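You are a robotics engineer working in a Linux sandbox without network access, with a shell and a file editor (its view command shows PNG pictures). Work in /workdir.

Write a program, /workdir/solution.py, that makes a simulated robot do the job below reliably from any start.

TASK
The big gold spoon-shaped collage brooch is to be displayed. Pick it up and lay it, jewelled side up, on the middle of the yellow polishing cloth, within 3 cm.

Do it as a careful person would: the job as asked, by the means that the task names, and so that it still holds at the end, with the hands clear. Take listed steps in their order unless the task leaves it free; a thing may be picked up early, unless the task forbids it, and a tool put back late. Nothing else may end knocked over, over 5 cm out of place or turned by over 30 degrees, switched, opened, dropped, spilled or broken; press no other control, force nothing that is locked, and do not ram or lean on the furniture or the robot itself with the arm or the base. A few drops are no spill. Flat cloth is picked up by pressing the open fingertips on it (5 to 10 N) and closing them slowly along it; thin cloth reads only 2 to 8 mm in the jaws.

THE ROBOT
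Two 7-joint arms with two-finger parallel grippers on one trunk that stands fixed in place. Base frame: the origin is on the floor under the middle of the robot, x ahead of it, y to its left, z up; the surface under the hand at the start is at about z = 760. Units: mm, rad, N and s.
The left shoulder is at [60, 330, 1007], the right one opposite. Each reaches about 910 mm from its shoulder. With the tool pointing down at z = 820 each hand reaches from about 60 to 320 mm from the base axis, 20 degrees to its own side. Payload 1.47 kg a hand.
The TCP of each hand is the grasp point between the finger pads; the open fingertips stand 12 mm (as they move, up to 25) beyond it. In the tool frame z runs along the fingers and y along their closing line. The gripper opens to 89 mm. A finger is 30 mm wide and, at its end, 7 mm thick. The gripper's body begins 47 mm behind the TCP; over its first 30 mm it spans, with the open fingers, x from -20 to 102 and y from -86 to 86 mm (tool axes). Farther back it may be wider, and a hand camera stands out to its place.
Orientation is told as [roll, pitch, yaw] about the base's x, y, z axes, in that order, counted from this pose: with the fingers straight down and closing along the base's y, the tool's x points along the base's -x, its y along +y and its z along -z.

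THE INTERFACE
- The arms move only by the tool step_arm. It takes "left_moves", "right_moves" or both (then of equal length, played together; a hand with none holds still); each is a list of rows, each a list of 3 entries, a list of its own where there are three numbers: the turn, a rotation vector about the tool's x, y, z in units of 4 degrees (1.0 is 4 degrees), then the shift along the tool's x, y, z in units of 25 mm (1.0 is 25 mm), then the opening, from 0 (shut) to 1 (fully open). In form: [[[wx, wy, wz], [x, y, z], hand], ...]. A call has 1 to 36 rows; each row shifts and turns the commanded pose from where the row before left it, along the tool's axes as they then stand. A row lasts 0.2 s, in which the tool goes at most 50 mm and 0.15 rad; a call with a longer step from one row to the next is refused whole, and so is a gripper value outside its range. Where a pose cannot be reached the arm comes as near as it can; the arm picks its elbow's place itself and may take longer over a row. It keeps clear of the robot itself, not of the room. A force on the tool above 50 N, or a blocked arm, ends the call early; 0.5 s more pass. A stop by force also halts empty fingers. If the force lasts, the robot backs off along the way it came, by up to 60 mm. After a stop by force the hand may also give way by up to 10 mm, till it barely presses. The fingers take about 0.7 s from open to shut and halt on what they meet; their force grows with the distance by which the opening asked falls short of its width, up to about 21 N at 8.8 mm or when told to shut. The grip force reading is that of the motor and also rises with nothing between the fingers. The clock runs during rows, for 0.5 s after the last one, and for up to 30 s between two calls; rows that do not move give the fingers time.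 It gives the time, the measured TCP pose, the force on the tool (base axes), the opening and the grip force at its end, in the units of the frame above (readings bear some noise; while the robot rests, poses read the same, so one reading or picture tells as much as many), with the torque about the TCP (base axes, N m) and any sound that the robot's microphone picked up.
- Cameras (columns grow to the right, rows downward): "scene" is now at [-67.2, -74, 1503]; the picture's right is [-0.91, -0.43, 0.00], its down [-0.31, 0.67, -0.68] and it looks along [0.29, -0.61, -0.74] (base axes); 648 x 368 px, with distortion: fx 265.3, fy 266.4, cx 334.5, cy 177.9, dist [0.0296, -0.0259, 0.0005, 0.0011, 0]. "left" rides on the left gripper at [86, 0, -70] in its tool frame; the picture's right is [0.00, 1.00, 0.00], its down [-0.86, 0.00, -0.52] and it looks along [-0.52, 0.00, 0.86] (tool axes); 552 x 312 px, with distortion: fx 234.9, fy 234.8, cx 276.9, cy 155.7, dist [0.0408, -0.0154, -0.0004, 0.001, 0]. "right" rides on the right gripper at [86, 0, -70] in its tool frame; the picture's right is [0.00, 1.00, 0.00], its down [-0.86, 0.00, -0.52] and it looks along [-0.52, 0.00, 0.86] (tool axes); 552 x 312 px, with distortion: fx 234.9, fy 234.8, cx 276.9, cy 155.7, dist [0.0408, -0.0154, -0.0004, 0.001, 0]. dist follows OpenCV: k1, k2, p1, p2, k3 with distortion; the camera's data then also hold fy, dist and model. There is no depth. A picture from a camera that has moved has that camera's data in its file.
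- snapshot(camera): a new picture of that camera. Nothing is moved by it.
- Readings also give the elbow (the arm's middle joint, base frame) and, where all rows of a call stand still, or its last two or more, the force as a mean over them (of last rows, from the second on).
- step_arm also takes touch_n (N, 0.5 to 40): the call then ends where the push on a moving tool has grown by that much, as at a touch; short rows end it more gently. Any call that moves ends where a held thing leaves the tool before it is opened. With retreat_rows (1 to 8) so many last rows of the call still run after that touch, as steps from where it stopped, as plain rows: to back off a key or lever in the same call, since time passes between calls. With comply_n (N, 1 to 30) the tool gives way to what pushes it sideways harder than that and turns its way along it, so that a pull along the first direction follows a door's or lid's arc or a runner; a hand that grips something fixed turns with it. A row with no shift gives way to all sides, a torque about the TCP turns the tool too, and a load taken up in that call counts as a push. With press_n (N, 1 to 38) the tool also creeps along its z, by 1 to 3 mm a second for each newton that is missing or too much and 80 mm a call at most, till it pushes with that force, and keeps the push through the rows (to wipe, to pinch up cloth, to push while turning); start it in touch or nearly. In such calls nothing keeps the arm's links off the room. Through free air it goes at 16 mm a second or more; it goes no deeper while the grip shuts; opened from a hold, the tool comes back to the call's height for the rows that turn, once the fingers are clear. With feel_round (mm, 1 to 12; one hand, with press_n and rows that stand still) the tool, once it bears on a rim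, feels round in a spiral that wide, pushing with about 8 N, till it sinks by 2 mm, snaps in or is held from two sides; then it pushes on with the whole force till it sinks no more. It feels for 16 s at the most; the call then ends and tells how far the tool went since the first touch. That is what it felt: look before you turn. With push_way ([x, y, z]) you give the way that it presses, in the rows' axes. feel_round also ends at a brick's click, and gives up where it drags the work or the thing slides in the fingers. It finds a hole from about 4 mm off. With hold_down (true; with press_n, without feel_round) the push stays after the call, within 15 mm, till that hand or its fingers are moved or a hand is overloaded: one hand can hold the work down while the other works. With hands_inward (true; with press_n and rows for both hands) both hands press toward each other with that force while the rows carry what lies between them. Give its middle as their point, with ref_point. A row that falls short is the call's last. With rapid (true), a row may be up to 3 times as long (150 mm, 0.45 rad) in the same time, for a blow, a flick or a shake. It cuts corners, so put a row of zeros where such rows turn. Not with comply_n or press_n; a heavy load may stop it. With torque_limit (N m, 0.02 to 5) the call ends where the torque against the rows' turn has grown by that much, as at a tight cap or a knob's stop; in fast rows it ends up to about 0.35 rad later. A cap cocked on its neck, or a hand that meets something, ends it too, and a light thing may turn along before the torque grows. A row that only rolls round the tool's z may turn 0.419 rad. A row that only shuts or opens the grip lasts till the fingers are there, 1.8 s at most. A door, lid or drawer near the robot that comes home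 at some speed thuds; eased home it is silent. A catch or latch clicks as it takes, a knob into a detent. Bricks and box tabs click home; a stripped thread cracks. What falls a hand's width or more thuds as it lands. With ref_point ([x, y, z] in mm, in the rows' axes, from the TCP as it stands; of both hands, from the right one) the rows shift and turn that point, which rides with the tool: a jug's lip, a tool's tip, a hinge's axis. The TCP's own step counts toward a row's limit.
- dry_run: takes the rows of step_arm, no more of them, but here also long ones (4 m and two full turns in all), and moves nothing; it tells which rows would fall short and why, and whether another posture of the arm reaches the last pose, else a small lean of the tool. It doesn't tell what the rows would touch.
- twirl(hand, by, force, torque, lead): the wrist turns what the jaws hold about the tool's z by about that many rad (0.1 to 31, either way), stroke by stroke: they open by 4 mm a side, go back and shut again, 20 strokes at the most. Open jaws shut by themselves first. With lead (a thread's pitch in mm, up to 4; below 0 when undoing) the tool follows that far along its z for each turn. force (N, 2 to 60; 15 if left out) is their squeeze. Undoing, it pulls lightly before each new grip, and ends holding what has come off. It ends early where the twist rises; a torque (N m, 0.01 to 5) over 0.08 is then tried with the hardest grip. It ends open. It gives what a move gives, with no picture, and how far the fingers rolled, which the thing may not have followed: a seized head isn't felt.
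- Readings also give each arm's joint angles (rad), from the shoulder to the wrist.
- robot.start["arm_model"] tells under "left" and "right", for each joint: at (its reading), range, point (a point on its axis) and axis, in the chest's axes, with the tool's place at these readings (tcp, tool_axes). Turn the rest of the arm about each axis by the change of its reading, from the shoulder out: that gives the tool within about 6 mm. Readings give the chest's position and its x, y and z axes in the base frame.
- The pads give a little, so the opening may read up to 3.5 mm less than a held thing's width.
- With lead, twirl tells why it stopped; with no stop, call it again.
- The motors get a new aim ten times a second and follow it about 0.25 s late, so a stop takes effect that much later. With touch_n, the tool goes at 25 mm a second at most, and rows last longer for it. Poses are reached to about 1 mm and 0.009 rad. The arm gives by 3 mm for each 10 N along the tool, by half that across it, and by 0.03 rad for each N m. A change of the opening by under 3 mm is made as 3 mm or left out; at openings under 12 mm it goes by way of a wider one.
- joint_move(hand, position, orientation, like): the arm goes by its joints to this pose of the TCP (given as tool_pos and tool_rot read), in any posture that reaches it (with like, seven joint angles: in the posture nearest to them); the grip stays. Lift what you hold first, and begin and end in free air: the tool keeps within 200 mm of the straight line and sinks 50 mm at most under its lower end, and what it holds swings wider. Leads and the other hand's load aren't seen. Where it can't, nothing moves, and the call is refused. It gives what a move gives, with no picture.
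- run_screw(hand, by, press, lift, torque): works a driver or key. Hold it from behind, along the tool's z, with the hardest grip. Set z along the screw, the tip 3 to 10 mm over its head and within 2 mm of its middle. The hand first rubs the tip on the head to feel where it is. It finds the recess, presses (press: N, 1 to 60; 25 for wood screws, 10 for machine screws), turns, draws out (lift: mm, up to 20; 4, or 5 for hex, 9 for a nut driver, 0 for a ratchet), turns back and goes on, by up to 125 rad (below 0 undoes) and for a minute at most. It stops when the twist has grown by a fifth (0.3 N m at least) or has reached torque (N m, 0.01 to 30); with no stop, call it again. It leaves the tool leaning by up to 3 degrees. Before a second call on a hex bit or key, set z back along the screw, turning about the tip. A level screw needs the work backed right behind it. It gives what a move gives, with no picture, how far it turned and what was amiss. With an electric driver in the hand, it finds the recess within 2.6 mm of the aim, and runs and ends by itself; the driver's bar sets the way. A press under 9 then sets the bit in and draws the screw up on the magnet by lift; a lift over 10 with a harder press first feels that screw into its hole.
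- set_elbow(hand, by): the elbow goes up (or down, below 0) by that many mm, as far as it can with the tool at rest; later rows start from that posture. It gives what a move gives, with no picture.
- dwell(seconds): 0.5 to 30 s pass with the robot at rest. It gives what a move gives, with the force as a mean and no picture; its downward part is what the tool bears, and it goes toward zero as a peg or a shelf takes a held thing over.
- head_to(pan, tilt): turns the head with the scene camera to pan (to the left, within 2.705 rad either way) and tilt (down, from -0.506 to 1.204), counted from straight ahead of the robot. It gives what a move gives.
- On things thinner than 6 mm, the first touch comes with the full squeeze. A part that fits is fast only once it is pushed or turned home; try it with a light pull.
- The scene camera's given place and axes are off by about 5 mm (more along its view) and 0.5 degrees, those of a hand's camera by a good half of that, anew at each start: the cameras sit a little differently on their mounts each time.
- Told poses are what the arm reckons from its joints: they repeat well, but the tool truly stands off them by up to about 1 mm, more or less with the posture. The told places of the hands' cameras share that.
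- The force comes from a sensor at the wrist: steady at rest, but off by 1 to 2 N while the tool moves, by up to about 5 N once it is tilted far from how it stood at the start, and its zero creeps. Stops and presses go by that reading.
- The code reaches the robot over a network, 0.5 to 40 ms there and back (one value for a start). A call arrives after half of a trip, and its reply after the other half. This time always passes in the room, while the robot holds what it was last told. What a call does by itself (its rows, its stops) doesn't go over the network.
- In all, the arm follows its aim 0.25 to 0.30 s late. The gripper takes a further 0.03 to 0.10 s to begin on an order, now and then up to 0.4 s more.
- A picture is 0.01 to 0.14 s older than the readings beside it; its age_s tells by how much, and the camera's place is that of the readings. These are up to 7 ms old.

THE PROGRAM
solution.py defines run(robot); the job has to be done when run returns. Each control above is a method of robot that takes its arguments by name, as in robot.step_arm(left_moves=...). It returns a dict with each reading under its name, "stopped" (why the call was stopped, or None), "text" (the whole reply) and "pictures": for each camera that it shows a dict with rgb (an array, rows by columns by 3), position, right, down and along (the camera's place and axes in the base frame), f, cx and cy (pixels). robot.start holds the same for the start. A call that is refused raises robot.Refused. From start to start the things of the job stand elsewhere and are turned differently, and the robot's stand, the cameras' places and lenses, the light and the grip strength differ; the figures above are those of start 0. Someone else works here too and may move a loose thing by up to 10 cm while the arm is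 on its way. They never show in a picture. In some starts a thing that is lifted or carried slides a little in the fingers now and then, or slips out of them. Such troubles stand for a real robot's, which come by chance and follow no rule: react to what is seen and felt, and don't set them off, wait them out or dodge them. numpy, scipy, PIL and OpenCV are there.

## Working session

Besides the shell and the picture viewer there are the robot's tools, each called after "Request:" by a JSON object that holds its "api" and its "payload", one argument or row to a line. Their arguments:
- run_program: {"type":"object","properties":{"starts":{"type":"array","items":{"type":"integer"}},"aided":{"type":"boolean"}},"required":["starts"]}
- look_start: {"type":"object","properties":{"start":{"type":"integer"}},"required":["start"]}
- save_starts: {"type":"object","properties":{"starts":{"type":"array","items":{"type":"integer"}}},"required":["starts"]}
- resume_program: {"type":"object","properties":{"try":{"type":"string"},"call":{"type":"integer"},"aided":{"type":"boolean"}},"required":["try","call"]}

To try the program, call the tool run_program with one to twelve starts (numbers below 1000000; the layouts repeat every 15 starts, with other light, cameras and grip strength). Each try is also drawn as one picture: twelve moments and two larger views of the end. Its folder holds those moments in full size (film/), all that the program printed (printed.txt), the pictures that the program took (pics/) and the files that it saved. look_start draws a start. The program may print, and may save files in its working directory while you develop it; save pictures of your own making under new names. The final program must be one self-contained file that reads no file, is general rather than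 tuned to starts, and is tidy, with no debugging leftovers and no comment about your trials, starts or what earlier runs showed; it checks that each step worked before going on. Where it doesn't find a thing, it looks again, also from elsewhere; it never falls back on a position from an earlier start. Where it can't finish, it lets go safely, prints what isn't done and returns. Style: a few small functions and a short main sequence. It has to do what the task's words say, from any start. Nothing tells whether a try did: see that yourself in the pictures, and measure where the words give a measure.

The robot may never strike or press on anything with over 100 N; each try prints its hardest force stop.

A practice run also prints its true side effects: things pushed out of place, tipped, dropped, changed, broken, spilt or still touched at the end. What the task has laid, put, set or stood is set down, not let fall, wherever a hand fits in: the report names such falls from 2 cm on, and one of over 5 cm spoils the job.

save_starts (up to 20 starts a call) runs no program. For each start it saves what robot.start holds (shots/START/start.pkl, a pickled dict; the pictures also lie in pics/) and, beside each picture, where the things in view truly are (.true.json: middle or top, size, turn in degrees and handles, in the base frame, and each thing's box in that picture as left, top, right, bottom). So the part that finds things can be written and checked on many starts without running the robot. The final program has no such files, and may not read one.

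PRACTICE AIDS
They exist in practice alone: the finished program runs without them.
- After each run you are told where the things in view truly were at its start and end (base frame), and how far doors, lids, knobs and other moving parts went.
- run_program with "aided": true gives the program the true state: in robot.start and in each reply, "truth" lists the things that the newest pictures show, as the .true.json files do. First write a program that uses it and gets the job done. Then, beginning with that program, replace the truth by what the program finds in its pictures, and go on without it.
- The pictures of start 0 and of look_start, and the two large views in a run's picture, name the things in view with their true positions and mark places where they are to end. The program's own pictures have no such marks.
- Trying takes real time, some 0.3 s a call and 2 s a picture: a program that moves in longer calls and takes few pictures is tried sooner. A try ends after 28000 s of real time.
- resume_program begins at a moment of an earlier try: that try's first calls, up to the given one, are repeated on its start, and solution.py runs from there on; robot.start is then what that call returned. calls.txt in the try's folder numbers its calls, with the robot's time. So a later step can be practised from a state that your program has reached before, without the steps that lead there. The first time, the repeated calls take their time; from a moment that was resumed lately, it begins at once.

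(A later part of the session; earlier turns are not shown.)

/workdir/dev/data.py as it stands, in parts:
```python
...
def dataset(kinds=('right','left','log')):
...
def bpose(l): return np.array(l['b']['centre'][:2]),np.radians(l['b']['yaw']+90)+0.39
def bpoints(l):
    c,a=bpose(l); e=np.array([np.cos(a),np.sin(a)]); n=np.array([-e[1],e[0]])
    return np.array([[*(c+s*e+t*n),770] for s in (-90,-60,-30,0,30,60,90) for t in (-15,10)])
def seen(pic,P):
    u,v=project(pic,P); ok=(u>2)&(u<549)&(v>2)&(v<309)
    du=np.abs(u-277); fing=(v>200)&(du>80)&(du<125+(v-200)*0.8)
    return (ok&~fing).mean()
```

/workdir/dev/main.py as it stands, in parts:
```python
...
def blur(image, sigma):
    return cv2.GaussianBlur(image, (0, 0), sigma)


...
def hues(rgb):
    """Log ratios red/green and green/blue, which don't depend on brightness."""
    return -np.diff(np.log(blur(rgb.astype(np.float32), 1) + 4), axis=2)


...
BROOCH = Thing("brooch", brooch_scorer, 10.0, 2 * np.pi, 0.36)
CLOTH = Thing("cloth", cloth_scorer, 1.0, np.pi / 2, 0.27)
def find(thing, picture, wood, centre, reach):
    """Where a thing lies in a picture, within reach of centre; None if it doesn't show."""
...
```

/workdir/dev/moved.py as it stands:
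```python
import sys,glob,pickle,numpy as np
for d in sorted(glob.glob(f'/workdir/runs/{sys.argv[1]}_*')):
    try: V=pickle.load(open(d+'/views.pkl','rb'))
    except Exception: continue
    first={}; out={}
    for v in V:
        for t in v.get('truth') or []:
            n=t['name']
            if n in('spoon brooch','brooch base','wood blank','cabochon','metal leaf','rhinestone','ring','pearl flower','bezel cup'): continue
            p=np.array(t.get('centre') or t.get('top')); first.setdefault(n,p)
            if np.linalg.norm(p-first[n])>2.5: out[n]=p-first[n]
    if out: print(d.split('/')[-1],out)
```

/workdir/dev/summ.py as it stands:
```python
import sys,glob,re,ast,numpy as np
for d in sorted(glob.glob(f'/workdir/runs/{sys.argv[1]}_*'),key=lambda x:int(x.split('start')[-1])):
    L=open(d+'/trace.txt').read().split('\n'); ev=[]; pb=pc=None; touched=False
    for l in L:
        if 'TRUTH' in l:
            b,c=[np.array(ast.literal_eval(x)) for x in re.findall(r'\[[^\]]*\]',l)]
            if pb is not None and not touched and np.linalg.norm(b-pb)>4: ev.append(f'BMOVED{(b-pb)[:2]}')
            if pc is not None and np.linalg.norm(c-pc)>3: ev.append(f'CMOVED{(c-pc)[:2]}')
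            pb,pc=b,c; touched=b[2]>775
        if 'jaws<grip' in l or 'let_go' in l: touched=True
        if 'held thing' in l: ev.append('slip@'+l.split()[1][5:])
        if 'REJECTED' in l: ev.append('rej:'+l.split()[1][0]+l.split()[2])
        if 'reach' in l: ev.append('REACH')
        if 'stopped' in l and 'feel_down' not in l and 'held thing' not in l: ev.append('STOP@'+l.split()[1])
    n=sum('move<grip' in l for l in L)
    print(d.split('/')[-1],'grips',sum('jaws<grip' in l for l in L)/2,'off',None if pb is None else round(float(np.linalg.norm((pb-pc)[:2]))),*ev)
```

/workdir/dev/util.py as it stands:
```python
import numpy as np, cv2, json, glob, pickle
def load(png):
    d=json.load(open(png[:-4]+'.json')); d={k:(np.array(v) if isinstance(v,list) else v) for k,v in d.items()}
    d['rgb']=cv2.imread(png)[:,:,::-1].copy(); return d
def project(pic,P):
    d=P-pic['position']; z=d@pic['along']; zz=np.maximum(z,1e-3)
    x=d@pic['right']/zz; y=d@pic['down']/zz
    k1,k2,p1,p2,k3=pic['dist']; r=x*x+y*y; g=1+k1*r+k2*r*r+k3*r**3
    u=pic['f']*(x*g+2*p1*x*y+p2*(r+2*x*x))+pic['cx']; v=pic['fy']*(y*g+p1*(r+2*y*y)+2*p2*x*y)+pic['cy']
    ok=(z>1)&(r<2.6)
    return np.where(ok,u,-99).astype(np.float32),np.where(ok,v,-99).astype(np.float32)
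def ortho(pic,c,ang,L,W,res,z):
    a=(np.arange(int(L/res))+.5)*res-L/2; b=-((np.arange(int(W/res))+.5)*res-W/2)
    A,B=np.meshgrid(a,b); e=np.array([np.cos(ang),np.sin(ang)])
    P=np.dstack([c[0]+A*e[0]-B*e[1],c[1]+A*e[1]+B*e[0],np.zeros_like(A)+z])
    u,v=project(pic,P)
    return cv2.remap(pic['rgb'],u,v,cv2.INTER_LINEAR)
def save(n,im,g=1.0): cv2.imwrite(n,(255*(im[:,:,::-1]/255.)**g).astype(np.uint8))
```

Request:
{"api": "save_starts", "payload": {
  "starts": [75,76,77,78,79,80,81,82,83,84,85,86,87,88,89,90,91,92,93,94]
}}

```text
shots/75: start.pkl, pics/000_scene.true.json, pics/000_right.true.json, pics/000_left.true.json
shots/76: start.pkl, pics/000_scene.true.json, pics/000_right.true.json, pics/000_left.true.json
shots/77: start.pkl, pics/000_scene.true.json, pics/000_right.true.json, pics/000_left.true.json
shots/78: start.pkl, pics/000_scene.true.json, pics/000_right.true.json, pics/000_left.true.json
shots/79: start.pkl, pics/000_scene.true.json, pics/000_right.true.json, pics/000_left.true.json
shots/80: start.pkl, pics/000_scene.true.json, pics/000_right.true.json, pics/000_left.true.json
shots/81: start.pkl, pics/000_scene.true.json, pics/000_right.true.json, pics/000_left.true.json
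shots/82: start.pkl, pics/000_scene.true.json, pics/000_right.true.json, pics/000_left.true.json
shots/83: start.pkl, pics/000_scene.true.json, pics/000_right.true.json, pics/000_left.true.json
shots/84: start.pkl, pics/000_scene.true.json, pics/000_right.true.json, pics/000_left.true.json
shots/85: start.pkl, pics/000_scene.true.json, pics/000_right.true.json, pics/000_left.true.json
shots/86: start.pkl, pics/000_scene.true.json, pics/000_right.true.json, pics/000_left.true.json
shots/87: start.pkl, pics/000_scene.true.json, pics/000_right.true.json, pics/000_left.true.json
shots/88: start.pkl, pics/000_scene.true.json, pics/000_right.true.json, pics/000_left.true.json
shots/89: start.pkl, pics/000_scene.true.json, pics/000_right.true.json, pics/000_left.true.json
shots/90: start.pkl, pics/000_scene.true.json, pics/000_right.true.json, pics/000_left.true.json
shots/91: start.pkl, pics/000_scene.true.json, pics/000_right.true.json, pics/000_left.true.json
shots/92: start.pkl, pics/000_scene.true.json, pics/000_right.true.json, pics/000_left.true.json
shots/93: start.pkl, pics/000_scene.true.json, pics/000_right.true.json, pics/000_left.true.json
shots/94: start.pkl, pics/000_scene.true.json, pics/000_right.true.json, pics/000_left.true.json
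```

```bash
cd /workdir && cat dev/data.py; cat dev/t3.py; nproc
```

```text
from util import *
import os
def dataset(kinds=('right','left','log')):
    D=[]
    for d in sorted(glob.glob('../shots/*'),key=lambda x:int(x.split('/')[-1])):
        s=int(d.split('/')[-1]); st=pickle.load(open(d+'/start.pkl','rb'))
        T={t['name']:t for c in ('scene','right','left') for t in json.load(open(f'{d}/pics/000_{c}.true.json'))['things']}
        for c in ('right','left','scene'):
            if c in kinds: D.append(dict(name=f'{s}{c}',tag=c,pic=st['pictures'][c],b=T['spoon brooch'],c=T['polishing cloth']))
    if 'log' in kinds:
        for f in sorted(glob.glob('../runs/*/log.pkl')):
            for i,l in enumerate(pickle.load(open(f,'rb'))):
                l['name']=f.split('/')[2].replace('start','')+f':{i}'+l['tag']; D.append(l)
    return D
def bpose(l): return np.array(l['b']['centre'][:2]),np.radians(l['b']['yaw']+90)+0.39
def bpoints(l):
    c,a=bpose(l); e=np.array([np.cos(a),np.sin(a)]); n=np.array([-e[1],e[0]])
    return np.array([[*(c+s*e+t*n),770] for s in (-90,-60,-30,0,30,60,90) for t in (-15,10)])
def seen(pic,P):
    u,v=project(pic,P); ok=(u>2)&(u<549)&(v>2)&(v<309)
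    du=np.abs(u-277); fing=(v>200)&(du>80)&(du<125+(v-200)*0.8)
    return (ok&~fing).mean()
from data import *
import main as M
from multiprocessing import Pool
cv2.setNumThreads(1)
V=[]
for f in sorted(glob.glob('../runs/*/log.pkl')+glob.glob('../runs/*/views.pkl')):
    L=pickle.load(open(f,'rb'))
    h=M.hues(L[0]['pic']['rgb']); w=np.median(h[h[...,1]>0.3],axis=0)
    for l in L:
        if l['c'] and l['tag'] in('carry','end','cloth') and np.linalg.norm(l['pic']['position'][:2]-l['c']['centre'][:2])<130: V.append((l,w,f.split('/')[2]))
def mk(side,soft):
    def sc(view):
        plain = M.ramp(view.glitter, 0.06, 0.03) * M.ramp(view.yellow, -0.35, -0.2) * view.seen
        cloth = plain * M.ramp(view.red, -0.035, -0.065) * M.ramp(view.red, -0.2, -0.15)
        wood = plain * M.ramp(view.red, -0.05, -0.02)
        def score(angle):
            out = np.abs(M.stencil_axes(angle)).max(axis=0) - side / 2
            ins=M.ramp(out,soft,-soft)
            return M.mean_under(ins, cloth - wood)
        return score
    return M.CLOTH._replace(scorer=sc,least=-1)
def one(a):
    T=mk(*a) if a[0] else M.CLOTH; R=[]
    for l,w,n in V:
        c=np.array(l['c']['centre'][:2]); f=M.find(T,l['pic'],w,c,150); R.append([l['pic']['position'][2]<920,f.score,*(f.xy-c),M.wrapped(f.angle,np.pi/2)])
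    R=np.array(R); lo=R[:,0]>0
    return a,R[lo,1:].mean(0),R[lo,1:].std(0),np.hypot(R[lo,2],R[lo,3]).max(),R[~lo,1:].mean(0),R[~lo,1:].std(0)
np.set_printoptions(suppress=True,precision=2,linewidth=200)
print(len(V))
for r in Pool(2).map(one,[(0,0),(134,0.1),(134,8),(134,15),(126,15),(140,15),(134,25)]): print(*r)
2
```

Request:
{"api": "save_starts", "payload": {
  "starts": [200,201,202,203,204,205,206,207,208,209,210,211,212,213,214,215,216,217,218,219]
}}

```text
shots/200: start.pkl, pics/000_scene.true.json, pics/000_right.true.json, pics/000_left.true.json
shots/201: start.pkl, pics/000_scene.true.json, pics/000_right.true.json, pics/000_left.true.json
shots/202: start.pkl, pics/000_scene.true.json, pics/000_right.true.json, pics/000_left.true.json
shots/203: start.pkl, pics/000_scene.true.json, pics/000_right.true.json, pics/000_left.true.json
shots/204: start.pkl, pics/000_scene.true.json, pics/000_right.true.json, pics/000_left.true.json
shots/205: start.pkl, pics/000_scene.true.json, pics/000_right.true.json, pics/000_left.true.json
shots/206: start.pkl, pics/000_scene.true.json, pics/000_right.true.json, pics/000_left.true.json
shots/207: start.pkl, pics/000_scene.true.json, pics/000_right.true.json, pics/000_left.true.json
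shots/208: start.pkl, pics/000_scene.true.json, pics/000_right.true.json, pics/000_left.true.json
shots/209: start.pkl, pics/000_scene.true.json, pics/000_right.true.json, pics/000_left.true.json
shots/210: start.pkl, pics/000_scene.true.json, pics/000_right.true.json, pics/000_left.true.json
shots/211: start.pkl, pics/000_scene.true.json, pics/000_right.true.json, pics/000_left.true.json
shots/212: start.pkl, pics/000_scene.true.json, pics/000_right.true.json, pics/000_left.true.json
shots/213: start.pkl, pics/000_scene.true.json, pics/000_right.true.json, pics/000_left.true.json
shots/214: start.pkl, pics/000_scene.true.json, pics/000_right.true.json, pics/000_left.true.json
shots/215: start.pkl, pics/000_scene.true.json, pics/000_right.true.json, pics/000_left.true.json
shots/216: start.pkl, pics/000_scene.true.json, pics/000_right.true.json, pics/000_left.true.json
shots/217: start.pkl, pics/000_scene.true.json, pics/000_right.true.json, pics/000_left.true.json
shots/218: start.pkl, pics/000_scene.true.json, pics/000_right.true.json, pics/000_left.true.json
shots/219: start.pkl, pics/000_scene.true.json, pics/000_right.true.json, pics/000_left.true.json
```

Request:
{"api": "save_starts", "payload": {
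  "starts": [220,221,222,223,224,225,226,227,228,229,230,231,232,233,234,235,236,237,238,239]
}}

```text
shots/220: start.pkl, pics/000_scene.true.json, pics/000_right.true.json, pics/000_left.true.json
shots/221: start.pkl, pics/000_scene.true.json, pics/000_right.true.json, pics/000_left.true.json
shots/222: start.pkl, pics/000_scene.true.json, pics/000_right.true.json, pics/000_left.true.json
shots/223: start.pkl, pics/000_scene.true.json, pics/000_right.true.json, pics/000_left.true.json
shots/224: start.pkl, pics/000_scene.true.json, pics/000_right.true.json, pics/000_left.true.json
shots/225: start.pkl, pics/000_scene.true.json, pics/000_right.true.json, pics/000_left.true.json
shots/226: start.pkl, pics/000_scene.true.json, pics/000_right.true.json, pics/000_left.true.json
shots/227: start.pkl, pics/000_scene.true.json, pics/000_right.true.json, pics/000_left.true.json
shots/228: start.pkl, pics/000_scene.true.json, pics/000_right.true.json, pics/000_left.true.json
shots/229: start.pkl, pics/000_scene.true.json, pics/000_right.true.json, pics/000_left.true.json
shots/230: start.pkl, pics/000_scene.true.json, pics/000_right.true.json, pics/000_left.true.json
shots/231: start.pkl, pics/000_scene.true.json, pics/000_right.true.json, pics/000_left.true.json
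shots/232: start.pkl, pics/000_scene.true.json, pics/000_right.true.json, pics/000_left.true.json
shots/233: start.pkl, pics/000_scene.true.json, pics/000_right.true.json, pics/000_left.true.json
shots/234: start.pkl, pics/000_scene.true.json, pics/000_right.true.json, pics/000_left.true.json
shots/235: start.pkl, pics/000_scene.true.json, pics/000_right.true.json, pics/000_left.true.json
shots/236: start.pkl, pics/000_scene.true.json, pics/000_right.true.json, pics/000_left.true.json
shots/237: start.pkl, pics/000_scene.true.json, pics/000_right.true.json, pics/000_left.true.json
shots/238: start.pkl, pics/000_scene.true.json, pics/000_right.true.json, pics/000_left.true.json
shots/239: start.pkl, pics/000_scene.true.json, pics/000_right.true.json, pics/000_left.true.json
```

Request:
{"api": "save_starts", "payload": {
  "starts": [240,241,242,243,244,245,246,247,248,249,250,251,252,253,254,255,256,257,258,259]
}}

```text
shots/240: start.pkl, pics/000_scene.true.json, pics/000_right.true.json, pics/000_left.true.json
shots/241: start.pkl, pics/000_scene.true.json, pics/000_right.true.json, pics/000_left.true.json
shots/242: start.pkl, pics/000_scene.true.json, pics/000_right.true.json, pics/000_left.true.json
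shots/243: start.pkl, pics/000_scene.true.json, pics/000_right.true.json, pics/000_left.true.json
shots/244: start.pkl, pics/000_scene.true.json, pics/000_right.true.json, pics/000_left.true.json
shots/245: start.pkl, pics/000_scene.true.json, pics/000_right.true.json, pics/000_left.true.json
shots/246: start.pkl, pics/000_scene.true.json, pics/000_right.true.json, pics/000_left.true.json
shots/247: start.pkl, pics/000_scene.true.json, pics/000_right.true.json, pics/000_left.true.json
shots/248: start.pkl, pics/000_scene.true.json, pics/000_right.true.json, pics/000_left.true.json
shots/249: start.pkl, pics/000_scene.true.json, pics/000_right.true.json, pics/000_left.true.json
shots/250: start.pkl, pics/000_scene.true.json, pics/000_right.true.json, pics/000_left.true.json
shots/251: start.pkl, pics/000_scene.true.json, pics/000_right.true.json, pics/000_left.true.json
shots/252: start.pkl, pics/000_scene.true.json, pics/000_right.true.json, pics/000_left.true.json
shots/253: start.pkl, pics/000_scene.true.json, pics/000_right.true.json, pics/000_left.true.json
shots/254: start.pkl, pics/000_scene.true.json, pics/000_right.true.json, pics/000_left.true.json
shots/255: start.pkl, pics/000_scene.true.json, pics/000_right.true.json, pics/000_left.true.json
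shots/256: start.pkl, pics/000_scene.true.json, pics/000_right.true.json, pics/000_left.true.json
shots/257: start.pkl, pics/000_scene.true.json, pics/000_right.true.json, pics/000_left.true.json
shots/258: start.pkl, pics/000_scene.true.json, pics/000_right.true.json, pics/000_left.true.json
shots/259: start.pkl, pics/000_scene.true.json, pics/000_right.true.json, pics/000_left.true.json
```

```bash
cd /workdir/dev && cat > t4.py <<'EOF'
from data import *
import main as M
from multiprocessing import Pool
cv2.setNumThreads(1)
D=dataset(('right',))
def one(l):
    pic=l['pic']; h=M.hues(pic['rgb']); m=h[...,1]>0.3; w=np.median(h[m],axis=0)
    g=pic['rgb'].astype(np.float32).mean(2)
    noise=np.median(np.abs(g-cv2.blur(g,(3,3)))[m]/(g[m]+8))
    gr=np.hypot(*np.gradient(cv2.GaussianBlur(g,(0,0),0.6))); g2=np.hypot(*np.gradient(cv2.GaussianBlur(g,(0,0),2)))
    sharp=np.percentile(gr,99.5)/np.percentile(g2,99.5)
    c,a=bpose(l); bs=cs=np.nan
    if seen(pic,bpoints(l))==1:
        f=M.find(M.BROOCH._replace(least=-1),pic,w,c,130); bs=f.score if np.linalg.norm(f.xy-c)<12 else -f.score
    cc=np.array(l['c']['centre']); P=np.array([cc+[x,y,0] for x in(-65,0,65) for y in (-65,0,65)])
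    if seen(pic,P)==1:
        f=M.find(M.CLOTH._replace(least=-1),pic,w,cc[:2],130); cs=f.score if np.linalg.norm(f.xy-cc[:2])<12 else -f.score
    return [int(l['name'][:-5]),*w,m.mean(),np.median(g[m]),noise*100,sharp,bs,cs]
R=np.array(Pool(2).map(one,D)); np.save('t4.npy',R)
np.set_printoptions(suppress=True,precision=2,linewidth=200)
for j,n in enumerate('wood_r wood_y frac bright noise sharp bs cs'.split(),1):
    ok=R[~np.isnan(R[:,j])]; o=ok[np.argsort(ok[:,j])]
    print(n,len(ok),'med',round(np.median(ok[:,j]),2),'low',[(int(r[0]),round(float(r[j]),2)) for r in o[:4]],'high',[(int(r[0]),round(float(r[j]),2)) for r in o[-4:]])
EOF
python3 t4.py
```

```text
wood_r 155 med 0.18 low [(2, 0.13), (240, 0.13), (65, 0.13), (91, 0.13)] high [(231, 0.24), (239, 0.25), (219, 0.25), (214, 0.29)]
wood_y 155 med 0.6 low [(73, 0.54), (236, 0.54), (256, 0.54), (208, 0.54)] high [(252, 0.67), (219, 0.67), (21, 0.68), (30, 0.71)]
frac 155 med 0.72 low [(244, 0.61), (245, 0.61), (91, 0.61), (80, 0.63)] high [(62, 0.8), (82, 0.8), (54, 0.81), (206, 0.81)]
bright 155 med 76.33 low [(228, 36.0), (0, 49.67), (14, 50.0), (94, 52.0)] high [(221, 124.0), (23, 124.33), (26, 124.67), (53, 168.33)]
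noise 155 med 1.07 low [(83, 0.54), (66, 0.54), (49, 0.56), (225, 0.58)] high [(43, 2.17), (13, 2.17), (228, 2.2), (213, 2.27)]
sharp 155 med 1.96 low [(17, 1.52), (66, 1.53), (8, 1.56), (88, 1.57)] high [(64, 2.29), (7, 2.32), (20, 2.4), (67, 2.48)]
bs 138 med 0.71 low [(14, -0.66), (8, 0.29), (225, 0.29), (17, 0.32)] high [(38, 0.81), (30, 0.81), (48, 0.82), (234, 0.85)]
cs 84 med 0.91 low [(212, 0.68), (256, 0.7), (237, 0.76), (227, 0.8)] high [(19, 0.94), (81, 0.94), (82, 0.94), (61, 0.95)]
```

```bash
cd /workdir/dev && python3 - <<'EOF'
from data import *
import main as M
R=np.load('t4.npy'); np.set_printoptions(suppress=True,precision=2,linewidth=200)
o=R[np.argsort(np.nan_to_num(R[:,7],nan=9))][:14]; print(o)
ims=[]
for s in (14,8,225,228,53,214):
    st=pickle.load(open(f'../shots/{s}/start.pkl','rb')); im=st['pictures']['right']['rgb'].copy()
    cv2.putText(im,str(s),(5,20),0,0.7,(255,0,0),2); ims.append(im)
save('x.png',np.vstack([np.hstack(ims[i:i+2]) for i in (0,2,4)]))
l=[d for d in dataset(('right',)) if d['name']=='14right'][0]
pic=l['pic']; h=M.hues(pic['rgb']); w=np.median(h[h[...,1]>0.3],axis=0); c,a=bpose(l)
print(c,a,M.find(M.BROOCH._replace(least=-1),pic,w,c,130),pic['position'])
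EOF
cd .. ; cat dev/main.py dev/wrap.py > solution.py
```

```text
[[ 14.     0.19   0.62   0.75  50.     1.43   1.64  -0.66   0.94]
 [  8.     0.22   0.61   0.79 100.33   0.67   1.56   0.29   0.91]
 [225.     0.22   0.61   0.74 101.33   0.58   1.68   0.29   0.92]
 [ 17.     0.2    0.6    0.76 100.     0.84   1.52   0.32   0.91]
 [ 60.     0.16   0.56   0.74  60.67   0.76   1.62   0.32   0.93]
 [ 41.     0.19   0.61   0.79 104.33   1.21   1.6    0.41   0.92]
 [ 53.     0.15   0.57   0.67 168.33   0.88   1.82   0.43   0.91]
 [ 11.     0.18   0.58   0.76 124.     1.15   1.73   0.43   0.89]
 [ 88.     0.19   0.61   0.76  72.67   0.82   1.57   0.46   0.9 ]
 [218.     0.17   0.57   0.76 111.67   0.67   1.71   0.46   0.88]
 [ 77.     0.17   0.62   0.79  93.33   0.98   1.87   0.47   0.92]
 [ 83.     0.19   0.58   0.78  89.     0.54   1.66   0.49   0.94]
 [ 91.     0.13   0.59   0.61  87.     0.64   1.79   0.5     nan]
 [ 68.     0.19   0.63   0.73  58.67   1.67   1.69   0.51   0.92]]
[ 538. -166.] 0.39 Fit(score=0.6596458554267883, xy=array([ 538., -154.]), angle=np.float64(0.4276056667386107)) [ 290.6 -488.7 1059. ]
```

View /workdir/dev/x.png

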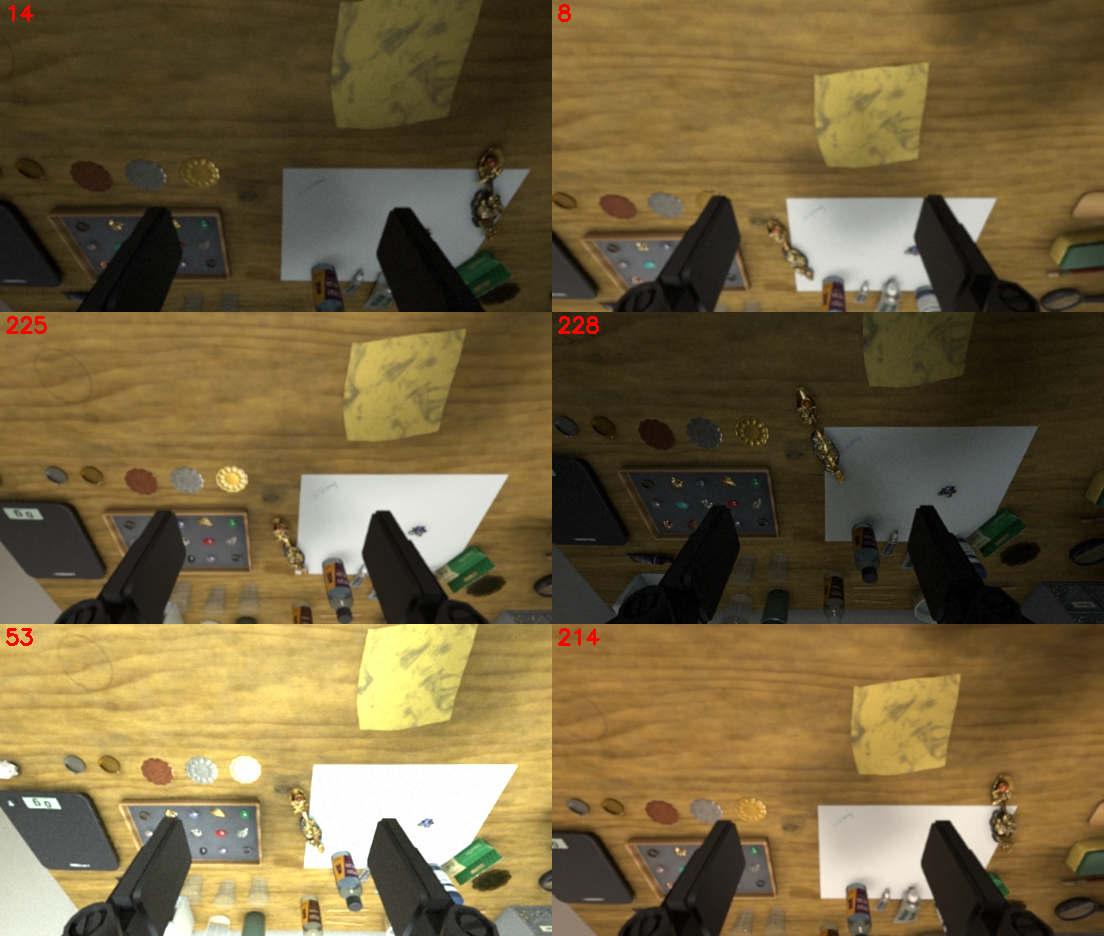

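Request:
{"api": "run_program", "payload": {
  "starts": [228,53,8,225,214,60,213,88],
  "aided": true
}}

```text
start 228: the program ran to its end; ended at 48 s after 30 calls; force stops 0; side effects: none; picture: runs/018_start228/film.png
truly, at the start (base frame, mm): spoon brooch middle [512.0, -484.0, 770.0], turned -90.0 degrees; polishing cloth middle [350.0, -351.0, 761.0], its own corners [[272.0, -287.0, 761.0], [286.0, -425.0, 761.0], [424.0, -410.0, 761.0], [409.0, -272.0, 761.0]], 94% lying open; wood blank middle [500.0, 50.0, 763.0], turned -87.0 degrees; sponge middle [600.0, 70.0, 776.0]; cement box flap middle [670.0, -104.0, 771.0], turned to -0.0 degrees (shut 0.0, open 150.0); wood blank middle [500.0, 160.0, 763.0], turned -94.0 degrees; glue brush middle [685.0, 130.0, 765.0], turned -82.0 degrees; cement box middle [717.0, -128.0, 783.0], turned -27.0 degrees; brooch base middle [500.0, -605.0, 761.0], turned -90.0 degrees; crystal cluster middle [624.0, -240.0, 765.0], turned -90.0 degrees; glue jar lid middle [770.0, -187.0, 838.0], turned -52.0 degrees; epoxy resin bottle cap middle [731.0, -398.0, 871.0], turned -88.0 degrees; cabochon middle [601.0, -612.0, 768.0], turned -162.0 degrees; brooch base middle [503.0, -685.0, 761.0], turned -77.0 degrees; white glue jar middle [770.0, -187.0, 801.0], turned -52.0 degrees; scalloped plaque middle [807.0, -26.0, 762.0], turned -90.0 degrees
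truly, at the end (base frame, mm): spoon brooch middle [348.0, -358.0, 770.0], turned -63.0 degrees; polishing cloth middle [350.0, -351.0, 761.0], its own corners [[272.0, -287.0, 761.0], [286.0, -425.0, 761.0], [424.0, -410.0, 761.0], [409.0, -272.0, 761.0]], 94% lying open; brooch base middle [500.0, -605.0, 761.0], turned -90.0 degrees; paper sheet middle [630.0, -302.0, 760.0], its own corners [[491.0, -124.0, 760.0], [491.0, -480.0, 760.0], [770.0, -480.0, 760.0], [770.0, -124.0, 760.0]], 100% lying open; wood blank middle [500.0, 160.0, 763.0], turned -94.0 degrees; crystal cluster middle [624.0, -240.0, 765.0], turned -90.0 degrees; epoxy resin bottle cap middle [731.0, -398.0, 871.0], turned -88.0 degrees; wood blank middle [500.0, 50.0, 763.0], turned -87.0 degrees; epoxy resin bottle middle [731.0, -398.0, 818.0], turned -88.0 degrees; sponge middle [600.0, 70.0, 776.0]; craft glue tube cap middle [724.0, -273.0, 782.0], turned -87.0 degrees; bead glue tube cap middle [736.0, -326.0, 770.0], turned -96.0 degrees; pliers middle [697.0, 368.0, 768.0], turned -85.0 degrees; glue brush middle [685.0, 130.0, 765.0], turned -82.0 degrees
truly, parts that move: cement box flap turns from 0 (shut) to 150 (open) degrees: -0 at the start, -0 to -0 on the way, -0 at the end
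The brooch lies jewelled side up, 3 mm from the middle of the cloth.

start 53: the program ran to its end; ended at 83 s after 50 calls; force stops 0; side effects: none; picture: runs/018_start53/film.png
truly, at the start (base frame, mm): spoon brooch middle [623.0, -480.0, 770.0], turned -90.0 degrees; polishing cloth middle [350.0, -351.0, 761.0], its own corners [[272.0, -287.0, 761.0], [286.0, -425.0, 761.0], [424.0, -410.0, 761.0], [409.0, -272.0, 761.0]], 94% lying open; wood blank middle [500.0, 50.0, 763.0], turned -87.0 degrees; sponge middle [600.0, 70.0, 776.0]; wood blank middle [500.0, 160.0, 763.0], turned -94.0 degrees; cement box flap middle [670.0, -104.0, 771.0], turned to -0.0 degrees (shut 0.0, open 150.0); brooch base middle [500.0, -605.0, 761.0], turned -90.0 degrees; crystal cluster middle [624.0, -240.0, 765.0], turned -90.0 degrees; cement box middle [717.0, -128.0, 783.0], turned -27.0 degrees; glue brush middle [685.0, 130.0, 765.0], turned -82.0 degrees; brooch base middle [503.0, -685.0, 761.0], turned -77.0 degrees; glue jar lid middle [770.0, -187.0, 838.0], turned -52.0 degrees; cabochon middle [601.0, -612.0, 768.0], turned -162.0 degrees; paper sheet middle [630.0, -302.0, 760.0], its own corners [[491.0, -125.0, 760.0], [491.0, -480.0, 760.0], [770.0, -480.0, 760.0], [770.0, -125.0, 760.0]], 100% lying open; metal leaf middle [598.0, -665.0, 767.0], turned 66.0 degrees; white glue jar middle [770.0, -187.0, 801.0], turned -52.0 degrees
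truly, at the end (base frame, mm): spoon brooch middle [347.0, -353.0, 770.0], turned -62.0 degrees; polishing cloth middle [350.0, -351.0, 761.0], its own corners [[272.0, -287.0, 761.0], [286.0, -425.0, 761.0], [424.0, -410.0, 761.0], [409.0, -272.0, 761.0]], 94% lying open; brooch base middle [500.0, -605.0, 761.0], turned -90.0 degrees; wood blank middle [500.0, 160.0, 763.0], turned -94.0 degrees; paper sheet middle [630.0, -302.0, 760.0], its own corners [[491.0, -125.0, 760.0], [491.0, -480.0, 760.0], [770.0, -480.0, 760.0], [770.0, -125.0, 760.0]], 100% lying open; crystal cluster middle [624.0, -240.0, 765.0], turned -90.0 degrees; wood blank middle [500.0, 50.0, 763.0], turned -87.0 degrees; epoxy resin bottle cap middle [731.0, -398.0, 871.0], turned -88.0 degrees; sponge middle [600.0, 70.0, 776.0]; epoxy resin bottle middle [731.0, -398.0, 818.0], turned -88.0 degrees; craft glue tube cap middle [724.0, -273.0, 782.0], turned -87.0 degrees; bead glue tube cap middle [736.0, -327.0, 770.0], turned -96.0 degrees; pliers middle [698.0, 368.0, 768.0], turned -85.0 degrees; glue brush middle [685.0, 130.0, 765.0], turned -82.0 degrees
truly, parts that move: cement box flap turns from 0 (shut) to 150 (open) degrees: -0 at the start, -0 to -0 on the way, -0 at the end
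The brooch lies jewelled side up, 4 mm from the middle of the cloth.

start 8: the program ran to its end; ended at 53 s after 32 calls; force stops 0; side effects: none; picture: runs/018_start8/film.png
truly, at the start (base frame, mm): spoon brooch middle [624.0, -480.0, 770.0], turned -90.0 degrees; polishing cloth middle [350.0, -351.0, 761.0], its own corners [[272.0, -287.0, 761.0], [286.0, -425.0, 761.0], [424.0, -410.0, 761.0], [409.0, -272.0, 761.0]], 94% lying open; wood blank middle [500.0, 50.0, 763.0], turned -87.0 degrees; brooch base middle [500.0, -605.0, 761.0], turned -90.0 degrees; sponge middle [600.0, 70.0, 776.0]; wood blank middle [500.0, 160.0, 763.0], turned -94.0 degrees; brooch base middle [503.0, -685.0, 761.0], turned -77.0 degrees; cement box flap middle [670.0, -104.0, 771.0], turned to -0.0 degrees (shut 0.0, open 150.0); paper sheet middle [630.0, -302.0, 760.0], its own corners [[491.0, -124.0, 760.0], [491.0, -480.0, 760.0], [770.0, -480.0, 760.0], [770.0, -124.0, 760.0]], 100% lying open; crystal cluster middle [624.0, -240.0, 765.0], turned -90.0 degrees; epoxy resin bottle cap middle [731.0, -398.0, 871.0], turned -88.0 degrees; cement box middle [717.0, -128.0, 783.0], turned -27.0 degrees; glue brush middle [685.0, 130.0, 765.0], turned -82.0 degrees
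truly, at the end (base frame, mm): spoon brooch middle [348.0, -356.0, 770.0], turned -62.0 degrees; polishing cloth middle [350.0, -351.0, 761.0], its own corners [[272.0, -287.0, 761.0], [286.0, -425.0, 761.0], [424.0, -410.0, 761.0], [409.0, -272.0, 761.0]], 94% lying open; brooch base middle [500.0, -605.0, 761.0], turned -90.0 degrees; paper sheet middle [630.0, -302.0, 760.0], its own corners [[491.0, -124.0, 760.0], [491.0, -480.0, 760.0], [770.0, -480.0, 760.0], [770.0, -124.0, 760.0]], 100% lying open; wood blank middle [500.0, 160.0, 763.0], turned -94.0 degrees; crystal cluster middle [624.0, -240.0, 765.0], turned -90.0 degrees; wood blank middle [500.0, 50.0, 763.0], turned -87.0 degrees; epoxy resin bottle cap middle [732.0, -398.0, 871.0], turned -88.0 degrees; sponge middle [600.0, 70.0, 776.0]; epoxy resin bottle middle [732.0, -398.0, 818.0], turned -88.0 degrees; craft glue tube cap middle [724.0, -273.0, 782.0], turned -87.0 degrees; bead glue tube cap middle [736.0, -326.0, 770.0], turned -96.0 degrees; metal leaf middle [652.0, -620.0, 767.0], turned 143.0 degrees; pliers middle [697.0, 368.0, 768.0], turned -85.0 degrees; glue brush middle [685.0, 130.0, 765.0], turned -82.0 degrees
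truly, parts that move: cement box flap turns from 0 (shut) to 150 (open) degrees: -0 at the start, -0 to -0 on the way, -0 at the end
The brooch lies jewelled side up, 2 mm from the middle of the cloth.

start 225: the program ran to its end; ended at 57 s after 32 calls; force stops 0; side effects: none; picture: runs/018_start225/film.png
truly, at the start (base frame, mm): spoon brooch middle [676.0, -492.0, 770.0], turned -90.0 degrees; polishing cloth middle [350.0, -351.0, 761.0], its own corners [[272.0, -287.0, 761.0], [286.0, -425.0, 761.0], [424.0, -410.0, 761.0], [409.0, -272.0, 761.0]], 94% lying open; wood blank middle [500.0, 50.0, 763.0], turned -87.0 degrees; sponge middle [600.0, 70.0, 776.0]; cement box flap middle [670.0, -104.0, 771.0], turned to -0.0 degrees (shut 0.0, open 150.0); brooch base middle [500.0, -605.0, 761.0], turned -90.0 degrees; wood blank middle [500.0, 160.0, 763.0], turned -94.0 degrees; crystal cluster middle [624.0, -240.0, 765.0], turned -90.0 degrees; cement box middle [717.0, -128.0, 783.0], turned -27.0 degrees; brooch base middle [503.0, -685.0, 761.0], turned -77.0 degrees; glue jar lid middle [770.0, -187.0, 838.0], turned -52.0 degrees; glue brush middle [685.0, 130.0, 765.0], turned -82.0 degrees; paper sheet middle [630.0, -302.0, 760.0], its own corners [[491.0, -125.0, 760.0], [491.0, -480.0, 760.0], [770.0, -480.0, 760.0], [770.0, -125.0, 760.0]], 100% lying open; cabochon middle [601.0, -612.0, 768.0], turned -162.0 degrees; white glue jar middle [770.0, -187.0, 801.0], turned -52.0 degrees; metal leaf middle [598.0, -665.0, 767.0], turned 66.0 degrees
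truly, at the end (base frame, mm): spoon brooch middle [351.0, -358.0, 770.0], turned -63.0 degrees; polishing cloth middle [350.0, -351.0, 761.0], its own corners [[272.0, -287.0, 761.0], [286.0, -425.0, 761.0], [424.0, -410.0, 761.0], [409.0, -272.0, 761.0]], 94% lying open; brooch base middle [500.0, -605.0, 761.0], turned -90.0 degrees; paper sheet middle [630.0, -303.0, 760.0], its own corners [[490.0, -126.0, 760.0], [491.0, -482.0, 760.0], [771.0, -481.0, 760.0], [769.0, -125.0, 760.0]], 100% lying open; wood blank middle [500.0, 160.0, 763.0], turned -94.0 degrees; crystal cluster middle [624.0, -241.0, 765.0], turned -90.0 degrees; epoxy resin bottle cap middle [732.0, -399.0, 871.0], turned -88.0 degrees; wood blank middle [500.0, 50.0, 763.0], turned -87.0 degrees; epoxy resin bottle middle [732.0, -399.0, 818.0], turned -88.0 degrees; sponge middle [600.0, 70.0, 776.0]; craft glue tube cap middle [724.0, -274.0, 782.0], turned -86.0 degrees; bead glue tube cap middle [736.0, -327.0, 770.0], turned -95.0 degrees; pliers middle [698.0, 368.0, 768.0], turned -85.0 degrees; cement box flap middle [669.0, -105.0, 771.0], turned to -0.0 degrees (shut 0.0, open 150.0); glue brush middle [685.0, 130.0, 765.0], turned -82.0 degrees
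truly, parts that move: cement box flap turns from 0 (shut) to 150 (open) degrees: -0 at the start, -0 to -0 on the way, -0 at the end
The brooch lies jewelled side up, 5 mm from the middle of the cloth.

start 214: the program ran to its end; ended at 49 s after 30 calls; force stops 0; side effects: none; picture: runs/018_start214/film.png
truly, at the start (base frame, mm): spoon brooch middle [509.0, -95.0, 770.0], turned -90.0 degrees; polishing cloth middle [350.0, -301.0, 761.0], its own corners [[272.0, -237.0, 761.0], [286.0, -375.0, 761.0], [424.0, -360.0, 761.0], [409.0, -222.0, 761.0]], 94% lying open; wood blank middle [500.0, 100.0, 763.0], turned -87.0 degrees; sponge middle [600.0, 120.0, 776.0]; cement box flap middle [670.0, -54.0, 771.0], turned to -0.0 degrees (shut 0.0, open 150.0); wood blank middle [500.0, 210.0, 763.0], turned -94.0 degrees; brooch base middle [500.0, -555.0, 761.0], turned -90.0 degrees; crystal cluster middle [624.0, -190.0, 765.0], turned -90.0 degrees; cement box middle [717.0, -78.0, 783.0], turned -27.0 degrees; glue jar lid middle [770.0, -137.0, 838.0], turned -52.0 degrees; glue brush middle [685.0, 180.0, 765.0], turned -82.0 degrees; brooch base middle [503.0, -635.0, 761.0], turned -77.0 degrees; paper sheet middle [630.0, -252.0, 760.0], its own corners [[491.0, -74.0, 760.0], [491.0, -430.0, 760.0], [770.0, -430.0, 760.0], [770.0, -74.0, 760.0]], 100% lying open; white glue jar middle [770.0, -137.0, 801.0], turned -52.0 degrees; cabochon middle [601.0, -562.0, 768.0], turned -162.0 degrees; craft glue tube cap middle [724.0, -223.0, 782.0], turned -87.0 degrees
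truly, at the end (base frame, mm): spoon brooch middle [348.0, -303.0, 770.0], turned -63.0 degrees; polishing cloth middle [350.0, -301.0, 761.0], its own corners [[272.0, -237.0, 761.0], [286.0, -375.0, 761.0], [424.0, -360.0, 761.0], [409.0, -222.0, 761.0]], 94% lying open; wood blank middle [500.0, 210.0, 763.0], turned -94.0 degrees; paper sheet middle [630.0, -252.0, 760.0], its own corners [[491.0, -74.0, 760.0], [491.0, -430.0, 760.0], [770.0, -430.0, 760.0], [770.0, -74.0, 760.0]], 100% lying open; brooch base middle [500.0, -555.0, 761.0], turned -90.0 degrees; crystal cluster middle [624.0, -189.0, 765.0], turned -90.0 degrees; wood blank middle [500.0, 100.0, 763.0], turned -87.0 degrees; sponge middle [600.0, 120.0, 776.0]; epoxy resin bottle cap middle [731.0, -348.0, 871.0], turned -88.0 degrees; epoxy resin bottle middle [731.0, -348.0, 818.0], turned -88.0 degrees; craft glue tube cap middle [724.0, -223.0, 782.0], turned -87.0 degrees; bead glue tube cap middle [736.0, -276.0, 770.0], turned -96.0 degrees; glue brush middle [685.0, 180.0, 765.0], turned -82.0 degrees; cement box flap middle [670.0, -54.0, 771.0], turned to -0.0 degrees (shut 0.0, open 150.0)
truly, parts that move: cement box flap turns from 0 (shut) to 150 (open) degrees: -0 at the start, -0 to -0 on the way, -0 at the end
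The brooch lies jewelled side up, 4 mm from the middle of the cloth.

start 60: the program ran to its end; ended at 54 s after 32 calls; force stops 0; side effects: none; picture: runs/018_start60/film.png
truly, at the start (base frame, mm): spoon brooch middle [677.0, -492.0, 770.0], turned -90.0 degrees; polishing cloth middle [350.0, -351.0, 761.0], its own corners [[272.0, -287.0, 761.0], [286.0, -425.0, 761.0], [424.0, -410.0, 761.0], [409.0, -272.0, 761.0]], 94% lying open; wood blank middle [500.0, 50.0, 763.0], turned -87.0 degrees; sponge middle [600.0, 70.0, 776.0]; wood blank middle [500.0, 160.0, 763.0], turned -94.0 degrees; cement box flap middle [670.0, -104.0, 771.0], turned to -0.0 degrees (shut 0.0, open 150.0); glue brush middle [685.0, 130.0, 765.0], turned -82.0 degrees; cement box middle [717.0, -128.0, 783.0], turned -27.0 degrees; crystal cluster middle [624.0, -240.0, 765.0], turned -90.0 degrees; brooch base middle [500.0, -605.0, 761.0], turned -90.0 degrees; glue jar lid middle [770.0, -187.0, 838.0], turned -52.0 degrees; white glue jar middle [770.0, -187.0, 801.0], turned -52.0 degrees; paper sheet middle [630.0, -302.0, 760.0], its own corners [[491.0, -124.0, 760.0], [491.0, -480.0, 760.0], [770.0, -480.0, 760.0], [770.0, -124.0, 760.0]], 100% lying open; brooch base middle [503.0, -685.0, 761.0], turned -77.0 degrees; scalloped plaque middle [807.0, -26.0, 762.0], turned -90.0 degrees; craft glue tube cap middle [724.0, -273.0, 782.0], turned -87.0 degrees
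truly, at the end (base frame, mm): spoon brooch middle [348.0, -352.0, 770.0], turned -62.0 degrees; polishing cloth middle [350.0, -351.0, 761.0], its own corners [[272.0, -287.0, 761.0], [286.0, -425.0, 761.0], [424.0, -410.0, 761.0], [409.0, -272.0, 761.0]], 94% lying open; brooch base middle [500.0, -605.0, 761.0], turned -90.0 degrees; wood blank middle [500.0, 160.0, 763.0], turned -94.0 degrees; paper sheet middle [630.0, -302.0, 760.0], its own corners [[491.0, -124.0, 760.0], [491.0, -480.0, 760.0], [770.0, -480.0, 760.0], [770.0, -124.0, 760.0]], 100% lying open; crystal cluster middle [624.0, -240.0, 765.0], turned -90.0 degrees; wood blank middle [500.0, 50.0, 763.0], turned -87.0 degrees; epoxy resin bottle cap middle [731.0, -398.0, 871.0], turned -88.0 degrees; sponge middle [600.0, 70.0, 776.0]; epoxy resin bottle middle [731.0, -398.0, 818.0], turned -88.0 degrees; craft glue tube cap middle [724.0, -273.0, 782.0], turned -87.0 degrees; bead glue tube cap middle [736.0, -326.0, 770.0], turned -96.0 degrees; pliers middle [697.0, 368.0, 768.0], turned -85.0 degrees; glue brush middle [685.0, 130.0, 765.0], turned -82.0 degrees
truly, parts that move: cement box flap turns from 0 (shut) to 150 (open) degrees: -0 at the start, -0 to -0 on the way, -0 at the end
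The brooch lies jewelled side up, 4 mm from the middle of the cloth.

start 213: the program ran to its end; ended at 49 s after 30 calls; force stops 0; side effects: none; picture: runs/018_start213/film.png
truly, at the start (base frame, mm): spoon brooch middle [511.0, -484.0, 770.0], turned -90.0 degrees; polishing cloth middle [350.0, -351.0, 761.0], its own corners [[272.0, -287.0, 761.0], [286.0, -425.0, 761.0], [424.0, -410.0, 761.0], [409.0, -272.0, 761.0]], 94% lying open; wood blank middle [500.0, 50.0, 763.0], turned -87.0 degrees; sponge middle [600.0, 70.0, 776.0]; cement box flap middle [670.0, -104.0, 771.0], turned to -0.0 degrees (shut 0.0, open 150.0); wood blank middle [500.0, 160.0, 763.0], turned -94.0 degrees; crystal cluster middle [624.0, -240.0, 765.0], turned -90.0 degrees; cement box middle [717.0, -128.0, 783.0], turned -27.0 degrees; brooch base middle [500.0, -605.0, 761.0], turned -90.0 degrees; glue jar lid middle [770.0, -187.0, 838.0], turned -52.0 degrees; glue brush middle [685.0, 130.0, 765.0], turned -82.0 degrees; paper sheet middle [630.0, -302.0, 760.0], its own corners [[491.0, -125.0, 760.0], [491.0, -480.0, 760.0], [770.0, -480.0, 760.0], [770.0, -125.0, 760.0]], 100% lying open; white glue jar middle [770.0, -187.0, 801.0], turned -52.0 degrees; brooch base middle [503.0, -685.0, 761.0], turned -77.0 degrees; cabochon middle [601.0, -612.0, 768.0], turned -162.0 degrees; craft glue tube cap middle [724.0, -273.0, 782.0], turned -87.0 degrees
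truly, at the end (base frame, mm): spoon brooch middle [351.0, -352.0, 770.0], turned -63.0 degrees; polishing cloth middle [350.0, -351.0, 761.0], its own corners [[272.0, -287.0, 761.0], [286.0, -425.0, 761.0], [424.0, -410.0, 761.0], [409.0, -272.0, 761.0]], 94% lying open; brooch base middle [500.0, -605.0, 761.0], turned -90.0 degrees; paper sheet middle [630.0, -302.0, 760.0], its own corners [[491.0, -125.0, 760.0], [491.0, -480.0, 760.0], [770.0, -480.0, 760.0], [770.0, -125.0, 760.0]], 100% lying open; wood blank middle [500.0, 160.0, 763.0], turned -94.0 degrees; crystal cluster middle [624.0, -240.0, 765.0], turned -90.0 degrees; epoxy resin bottle cap middle [731.0, -398.0, 871.0], turned -88.0 degrees; wood blank middle [500.0, 50.0, 763.0], turned -87.0 degrees; epoxy resin bottle middle [731.0, -398.0, 818.0], turned -88.0 degrees; sponge middle [600.0, 70.0, 776.0]; craft glue tube cap middle [724.0, -273.0, 782.0], turned -87.0 degrees; bead glue tube cap middle [736.0, -327.0, 770.0], turned -96.0 degrees; pliers middle [698.0, 368.0, 768.0], turned -85.0 degrees; cement box flap middle [670.0, -104.0, 771.0], turned to -0.0 degrees (shut 0.0, open 150.0); glue brush middle [685.0, 130.0, 765.0], turned -82.0 degrees
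truly, parts that move: cement box flap turns from 0 (shut) to 150 (open) degrees: -0 at the start, -0 to -0 on the way, -0 at the end
The brooch lies jewelled side up, 2 mm from the middle of the cloth.

start 88: the program ran to its end; ended at 56 s after 32 calls; force stops 0; side effects: none; picture: runs/018_start88/film.png
truly, at the start (base frame, mm): spoon brooch middle [699.0, -487.0, 770.0], turned -90.0 degrees; polishing cloth middle [350.0, -351.0, 761.0], its own corners [[272.0, -287.0, 761.0], [286.0, -425.0, 761.0], [424.0, -410.0, 761.0], [409.0, -272.0, 761.0]], 94% lying open; wood blank middle [500.0, 50.0, 763.0], turned -87.0 degrees; sponge middle [600.0, 70.0, 776.0]; cement box flap middle [670.0, -104.0, 771.0], turned to -0.0 degrees (shut 0.0, open 150.0); crystal cluster middle [624.0, -240.0, 765.0], turned -90.0 degrees; brooch base middle [500.0, -605.0, 761.0], turned -90.0 degrees; wood blank middle [500.0, 160.0, 763.0], turned -94.0 degrees; cement box middle [717.0, -128.0, 783.0], turned -27.0 degrees; paper sheet middle [630.0, -302.0, 760.0], its own corners [[491.0, -125.0, 760.0], [491.0, -480.0, 760.0], [770.0, -480.0, 760.0], [770.0, -125.0, 760.0]], 100% lying open; glue jar lid middle [770.0, -187.0, 838.0], turned -52.0 degrees; glue brush middle [685.0, 130.0, 765.0], turned -82.0 degrees; brooch base middle [503.0, -685.0, 761.0], turned -77.0 degrees; white glue jar middle [770.0, -187.0, 801.0], turned -52.0 degrees; epoxy resin bottle cap middle [731.0, -398.0, 871.0], turned -88.0 degrees; craft glue tube cap middle [724.0, -273.0, 782.0], turned -87.0 degrees
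truly, at the end (base frame, mm): spoon brooch middle [350.0, -356.0, 770.0], turned -63.0 degrees; polishing cloth middle [350.0, -351.0, 761.0], its own corners [[272.0, -287.0, 761.0], [286.0, -425.0, 761.0], [424.0, -410.0, 761.0], [409.0, -272.0, 761.0]], 94% lying open; brooch base middle [500.0, -605.0, 761.0], turned -90.0 degrees; paper sheet middle [630.0, -302.0, 760.0], its own corners [[491.0, -125.0, 760.0], [491.0, -480.0, 760.0], [770.0, -480.0, 760.0], [770.0, -125.0, 760.0]], 100% lying open; wood blank middle [500.0, 160.0, 763.0], turned -94.0 degrees; crystal cluster middle [624.0, -240.0, 765.0], turned -90.0 degrees; epoxy resin bottle cap middle [731.0, -398.0, 871.0], turned -88.0 degrees; wood blank middle [500.0, 50.0, 763.0], turned -87.0 degrees; epoxy resin bottle middle [731.0, -398.0, 818.0], turned -88.0 degrees; sponge middle [600.0, 70.0, 776.0]; craft glue tube cap middle [724.0, -273.0, 782.0], turned -87.0 degrees; bead glue tube cap middle [736.0, -327.0, 770.0], turned -96.0 degrees; pliers middle [698.0, 368.0, 768.0], turned -85.0 degrees; glue brush middle [685.0, 130.0, 765.0], turned -82.0 degrees; cement box flap middle [670.0, -104.0, 771.0], turned to -0.0 degrees (shut 0.0, open 150.0)
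truly, parts that move: cement box flap turns from 0 (shut) to 150 (open) degrees: -0 at the start, -0 to -0 on the way, -0 at the end
The brooch lies jewelled side up, 4 mm from the middle of the cloth.
```

```bash
cd /workdir && python3 dev/summ.py 014; for d in runs/014_*; do echo -n "$d  "; grep -h "FIND" $d/trace.txt | awk '{printf "%s:%s ", substr($2,1,1), $3}'; echo; done; python3 dev/moved.py 014
```

```text
runs/014_*  grep: runs/014_*/trace.txt: No such file or directory
```

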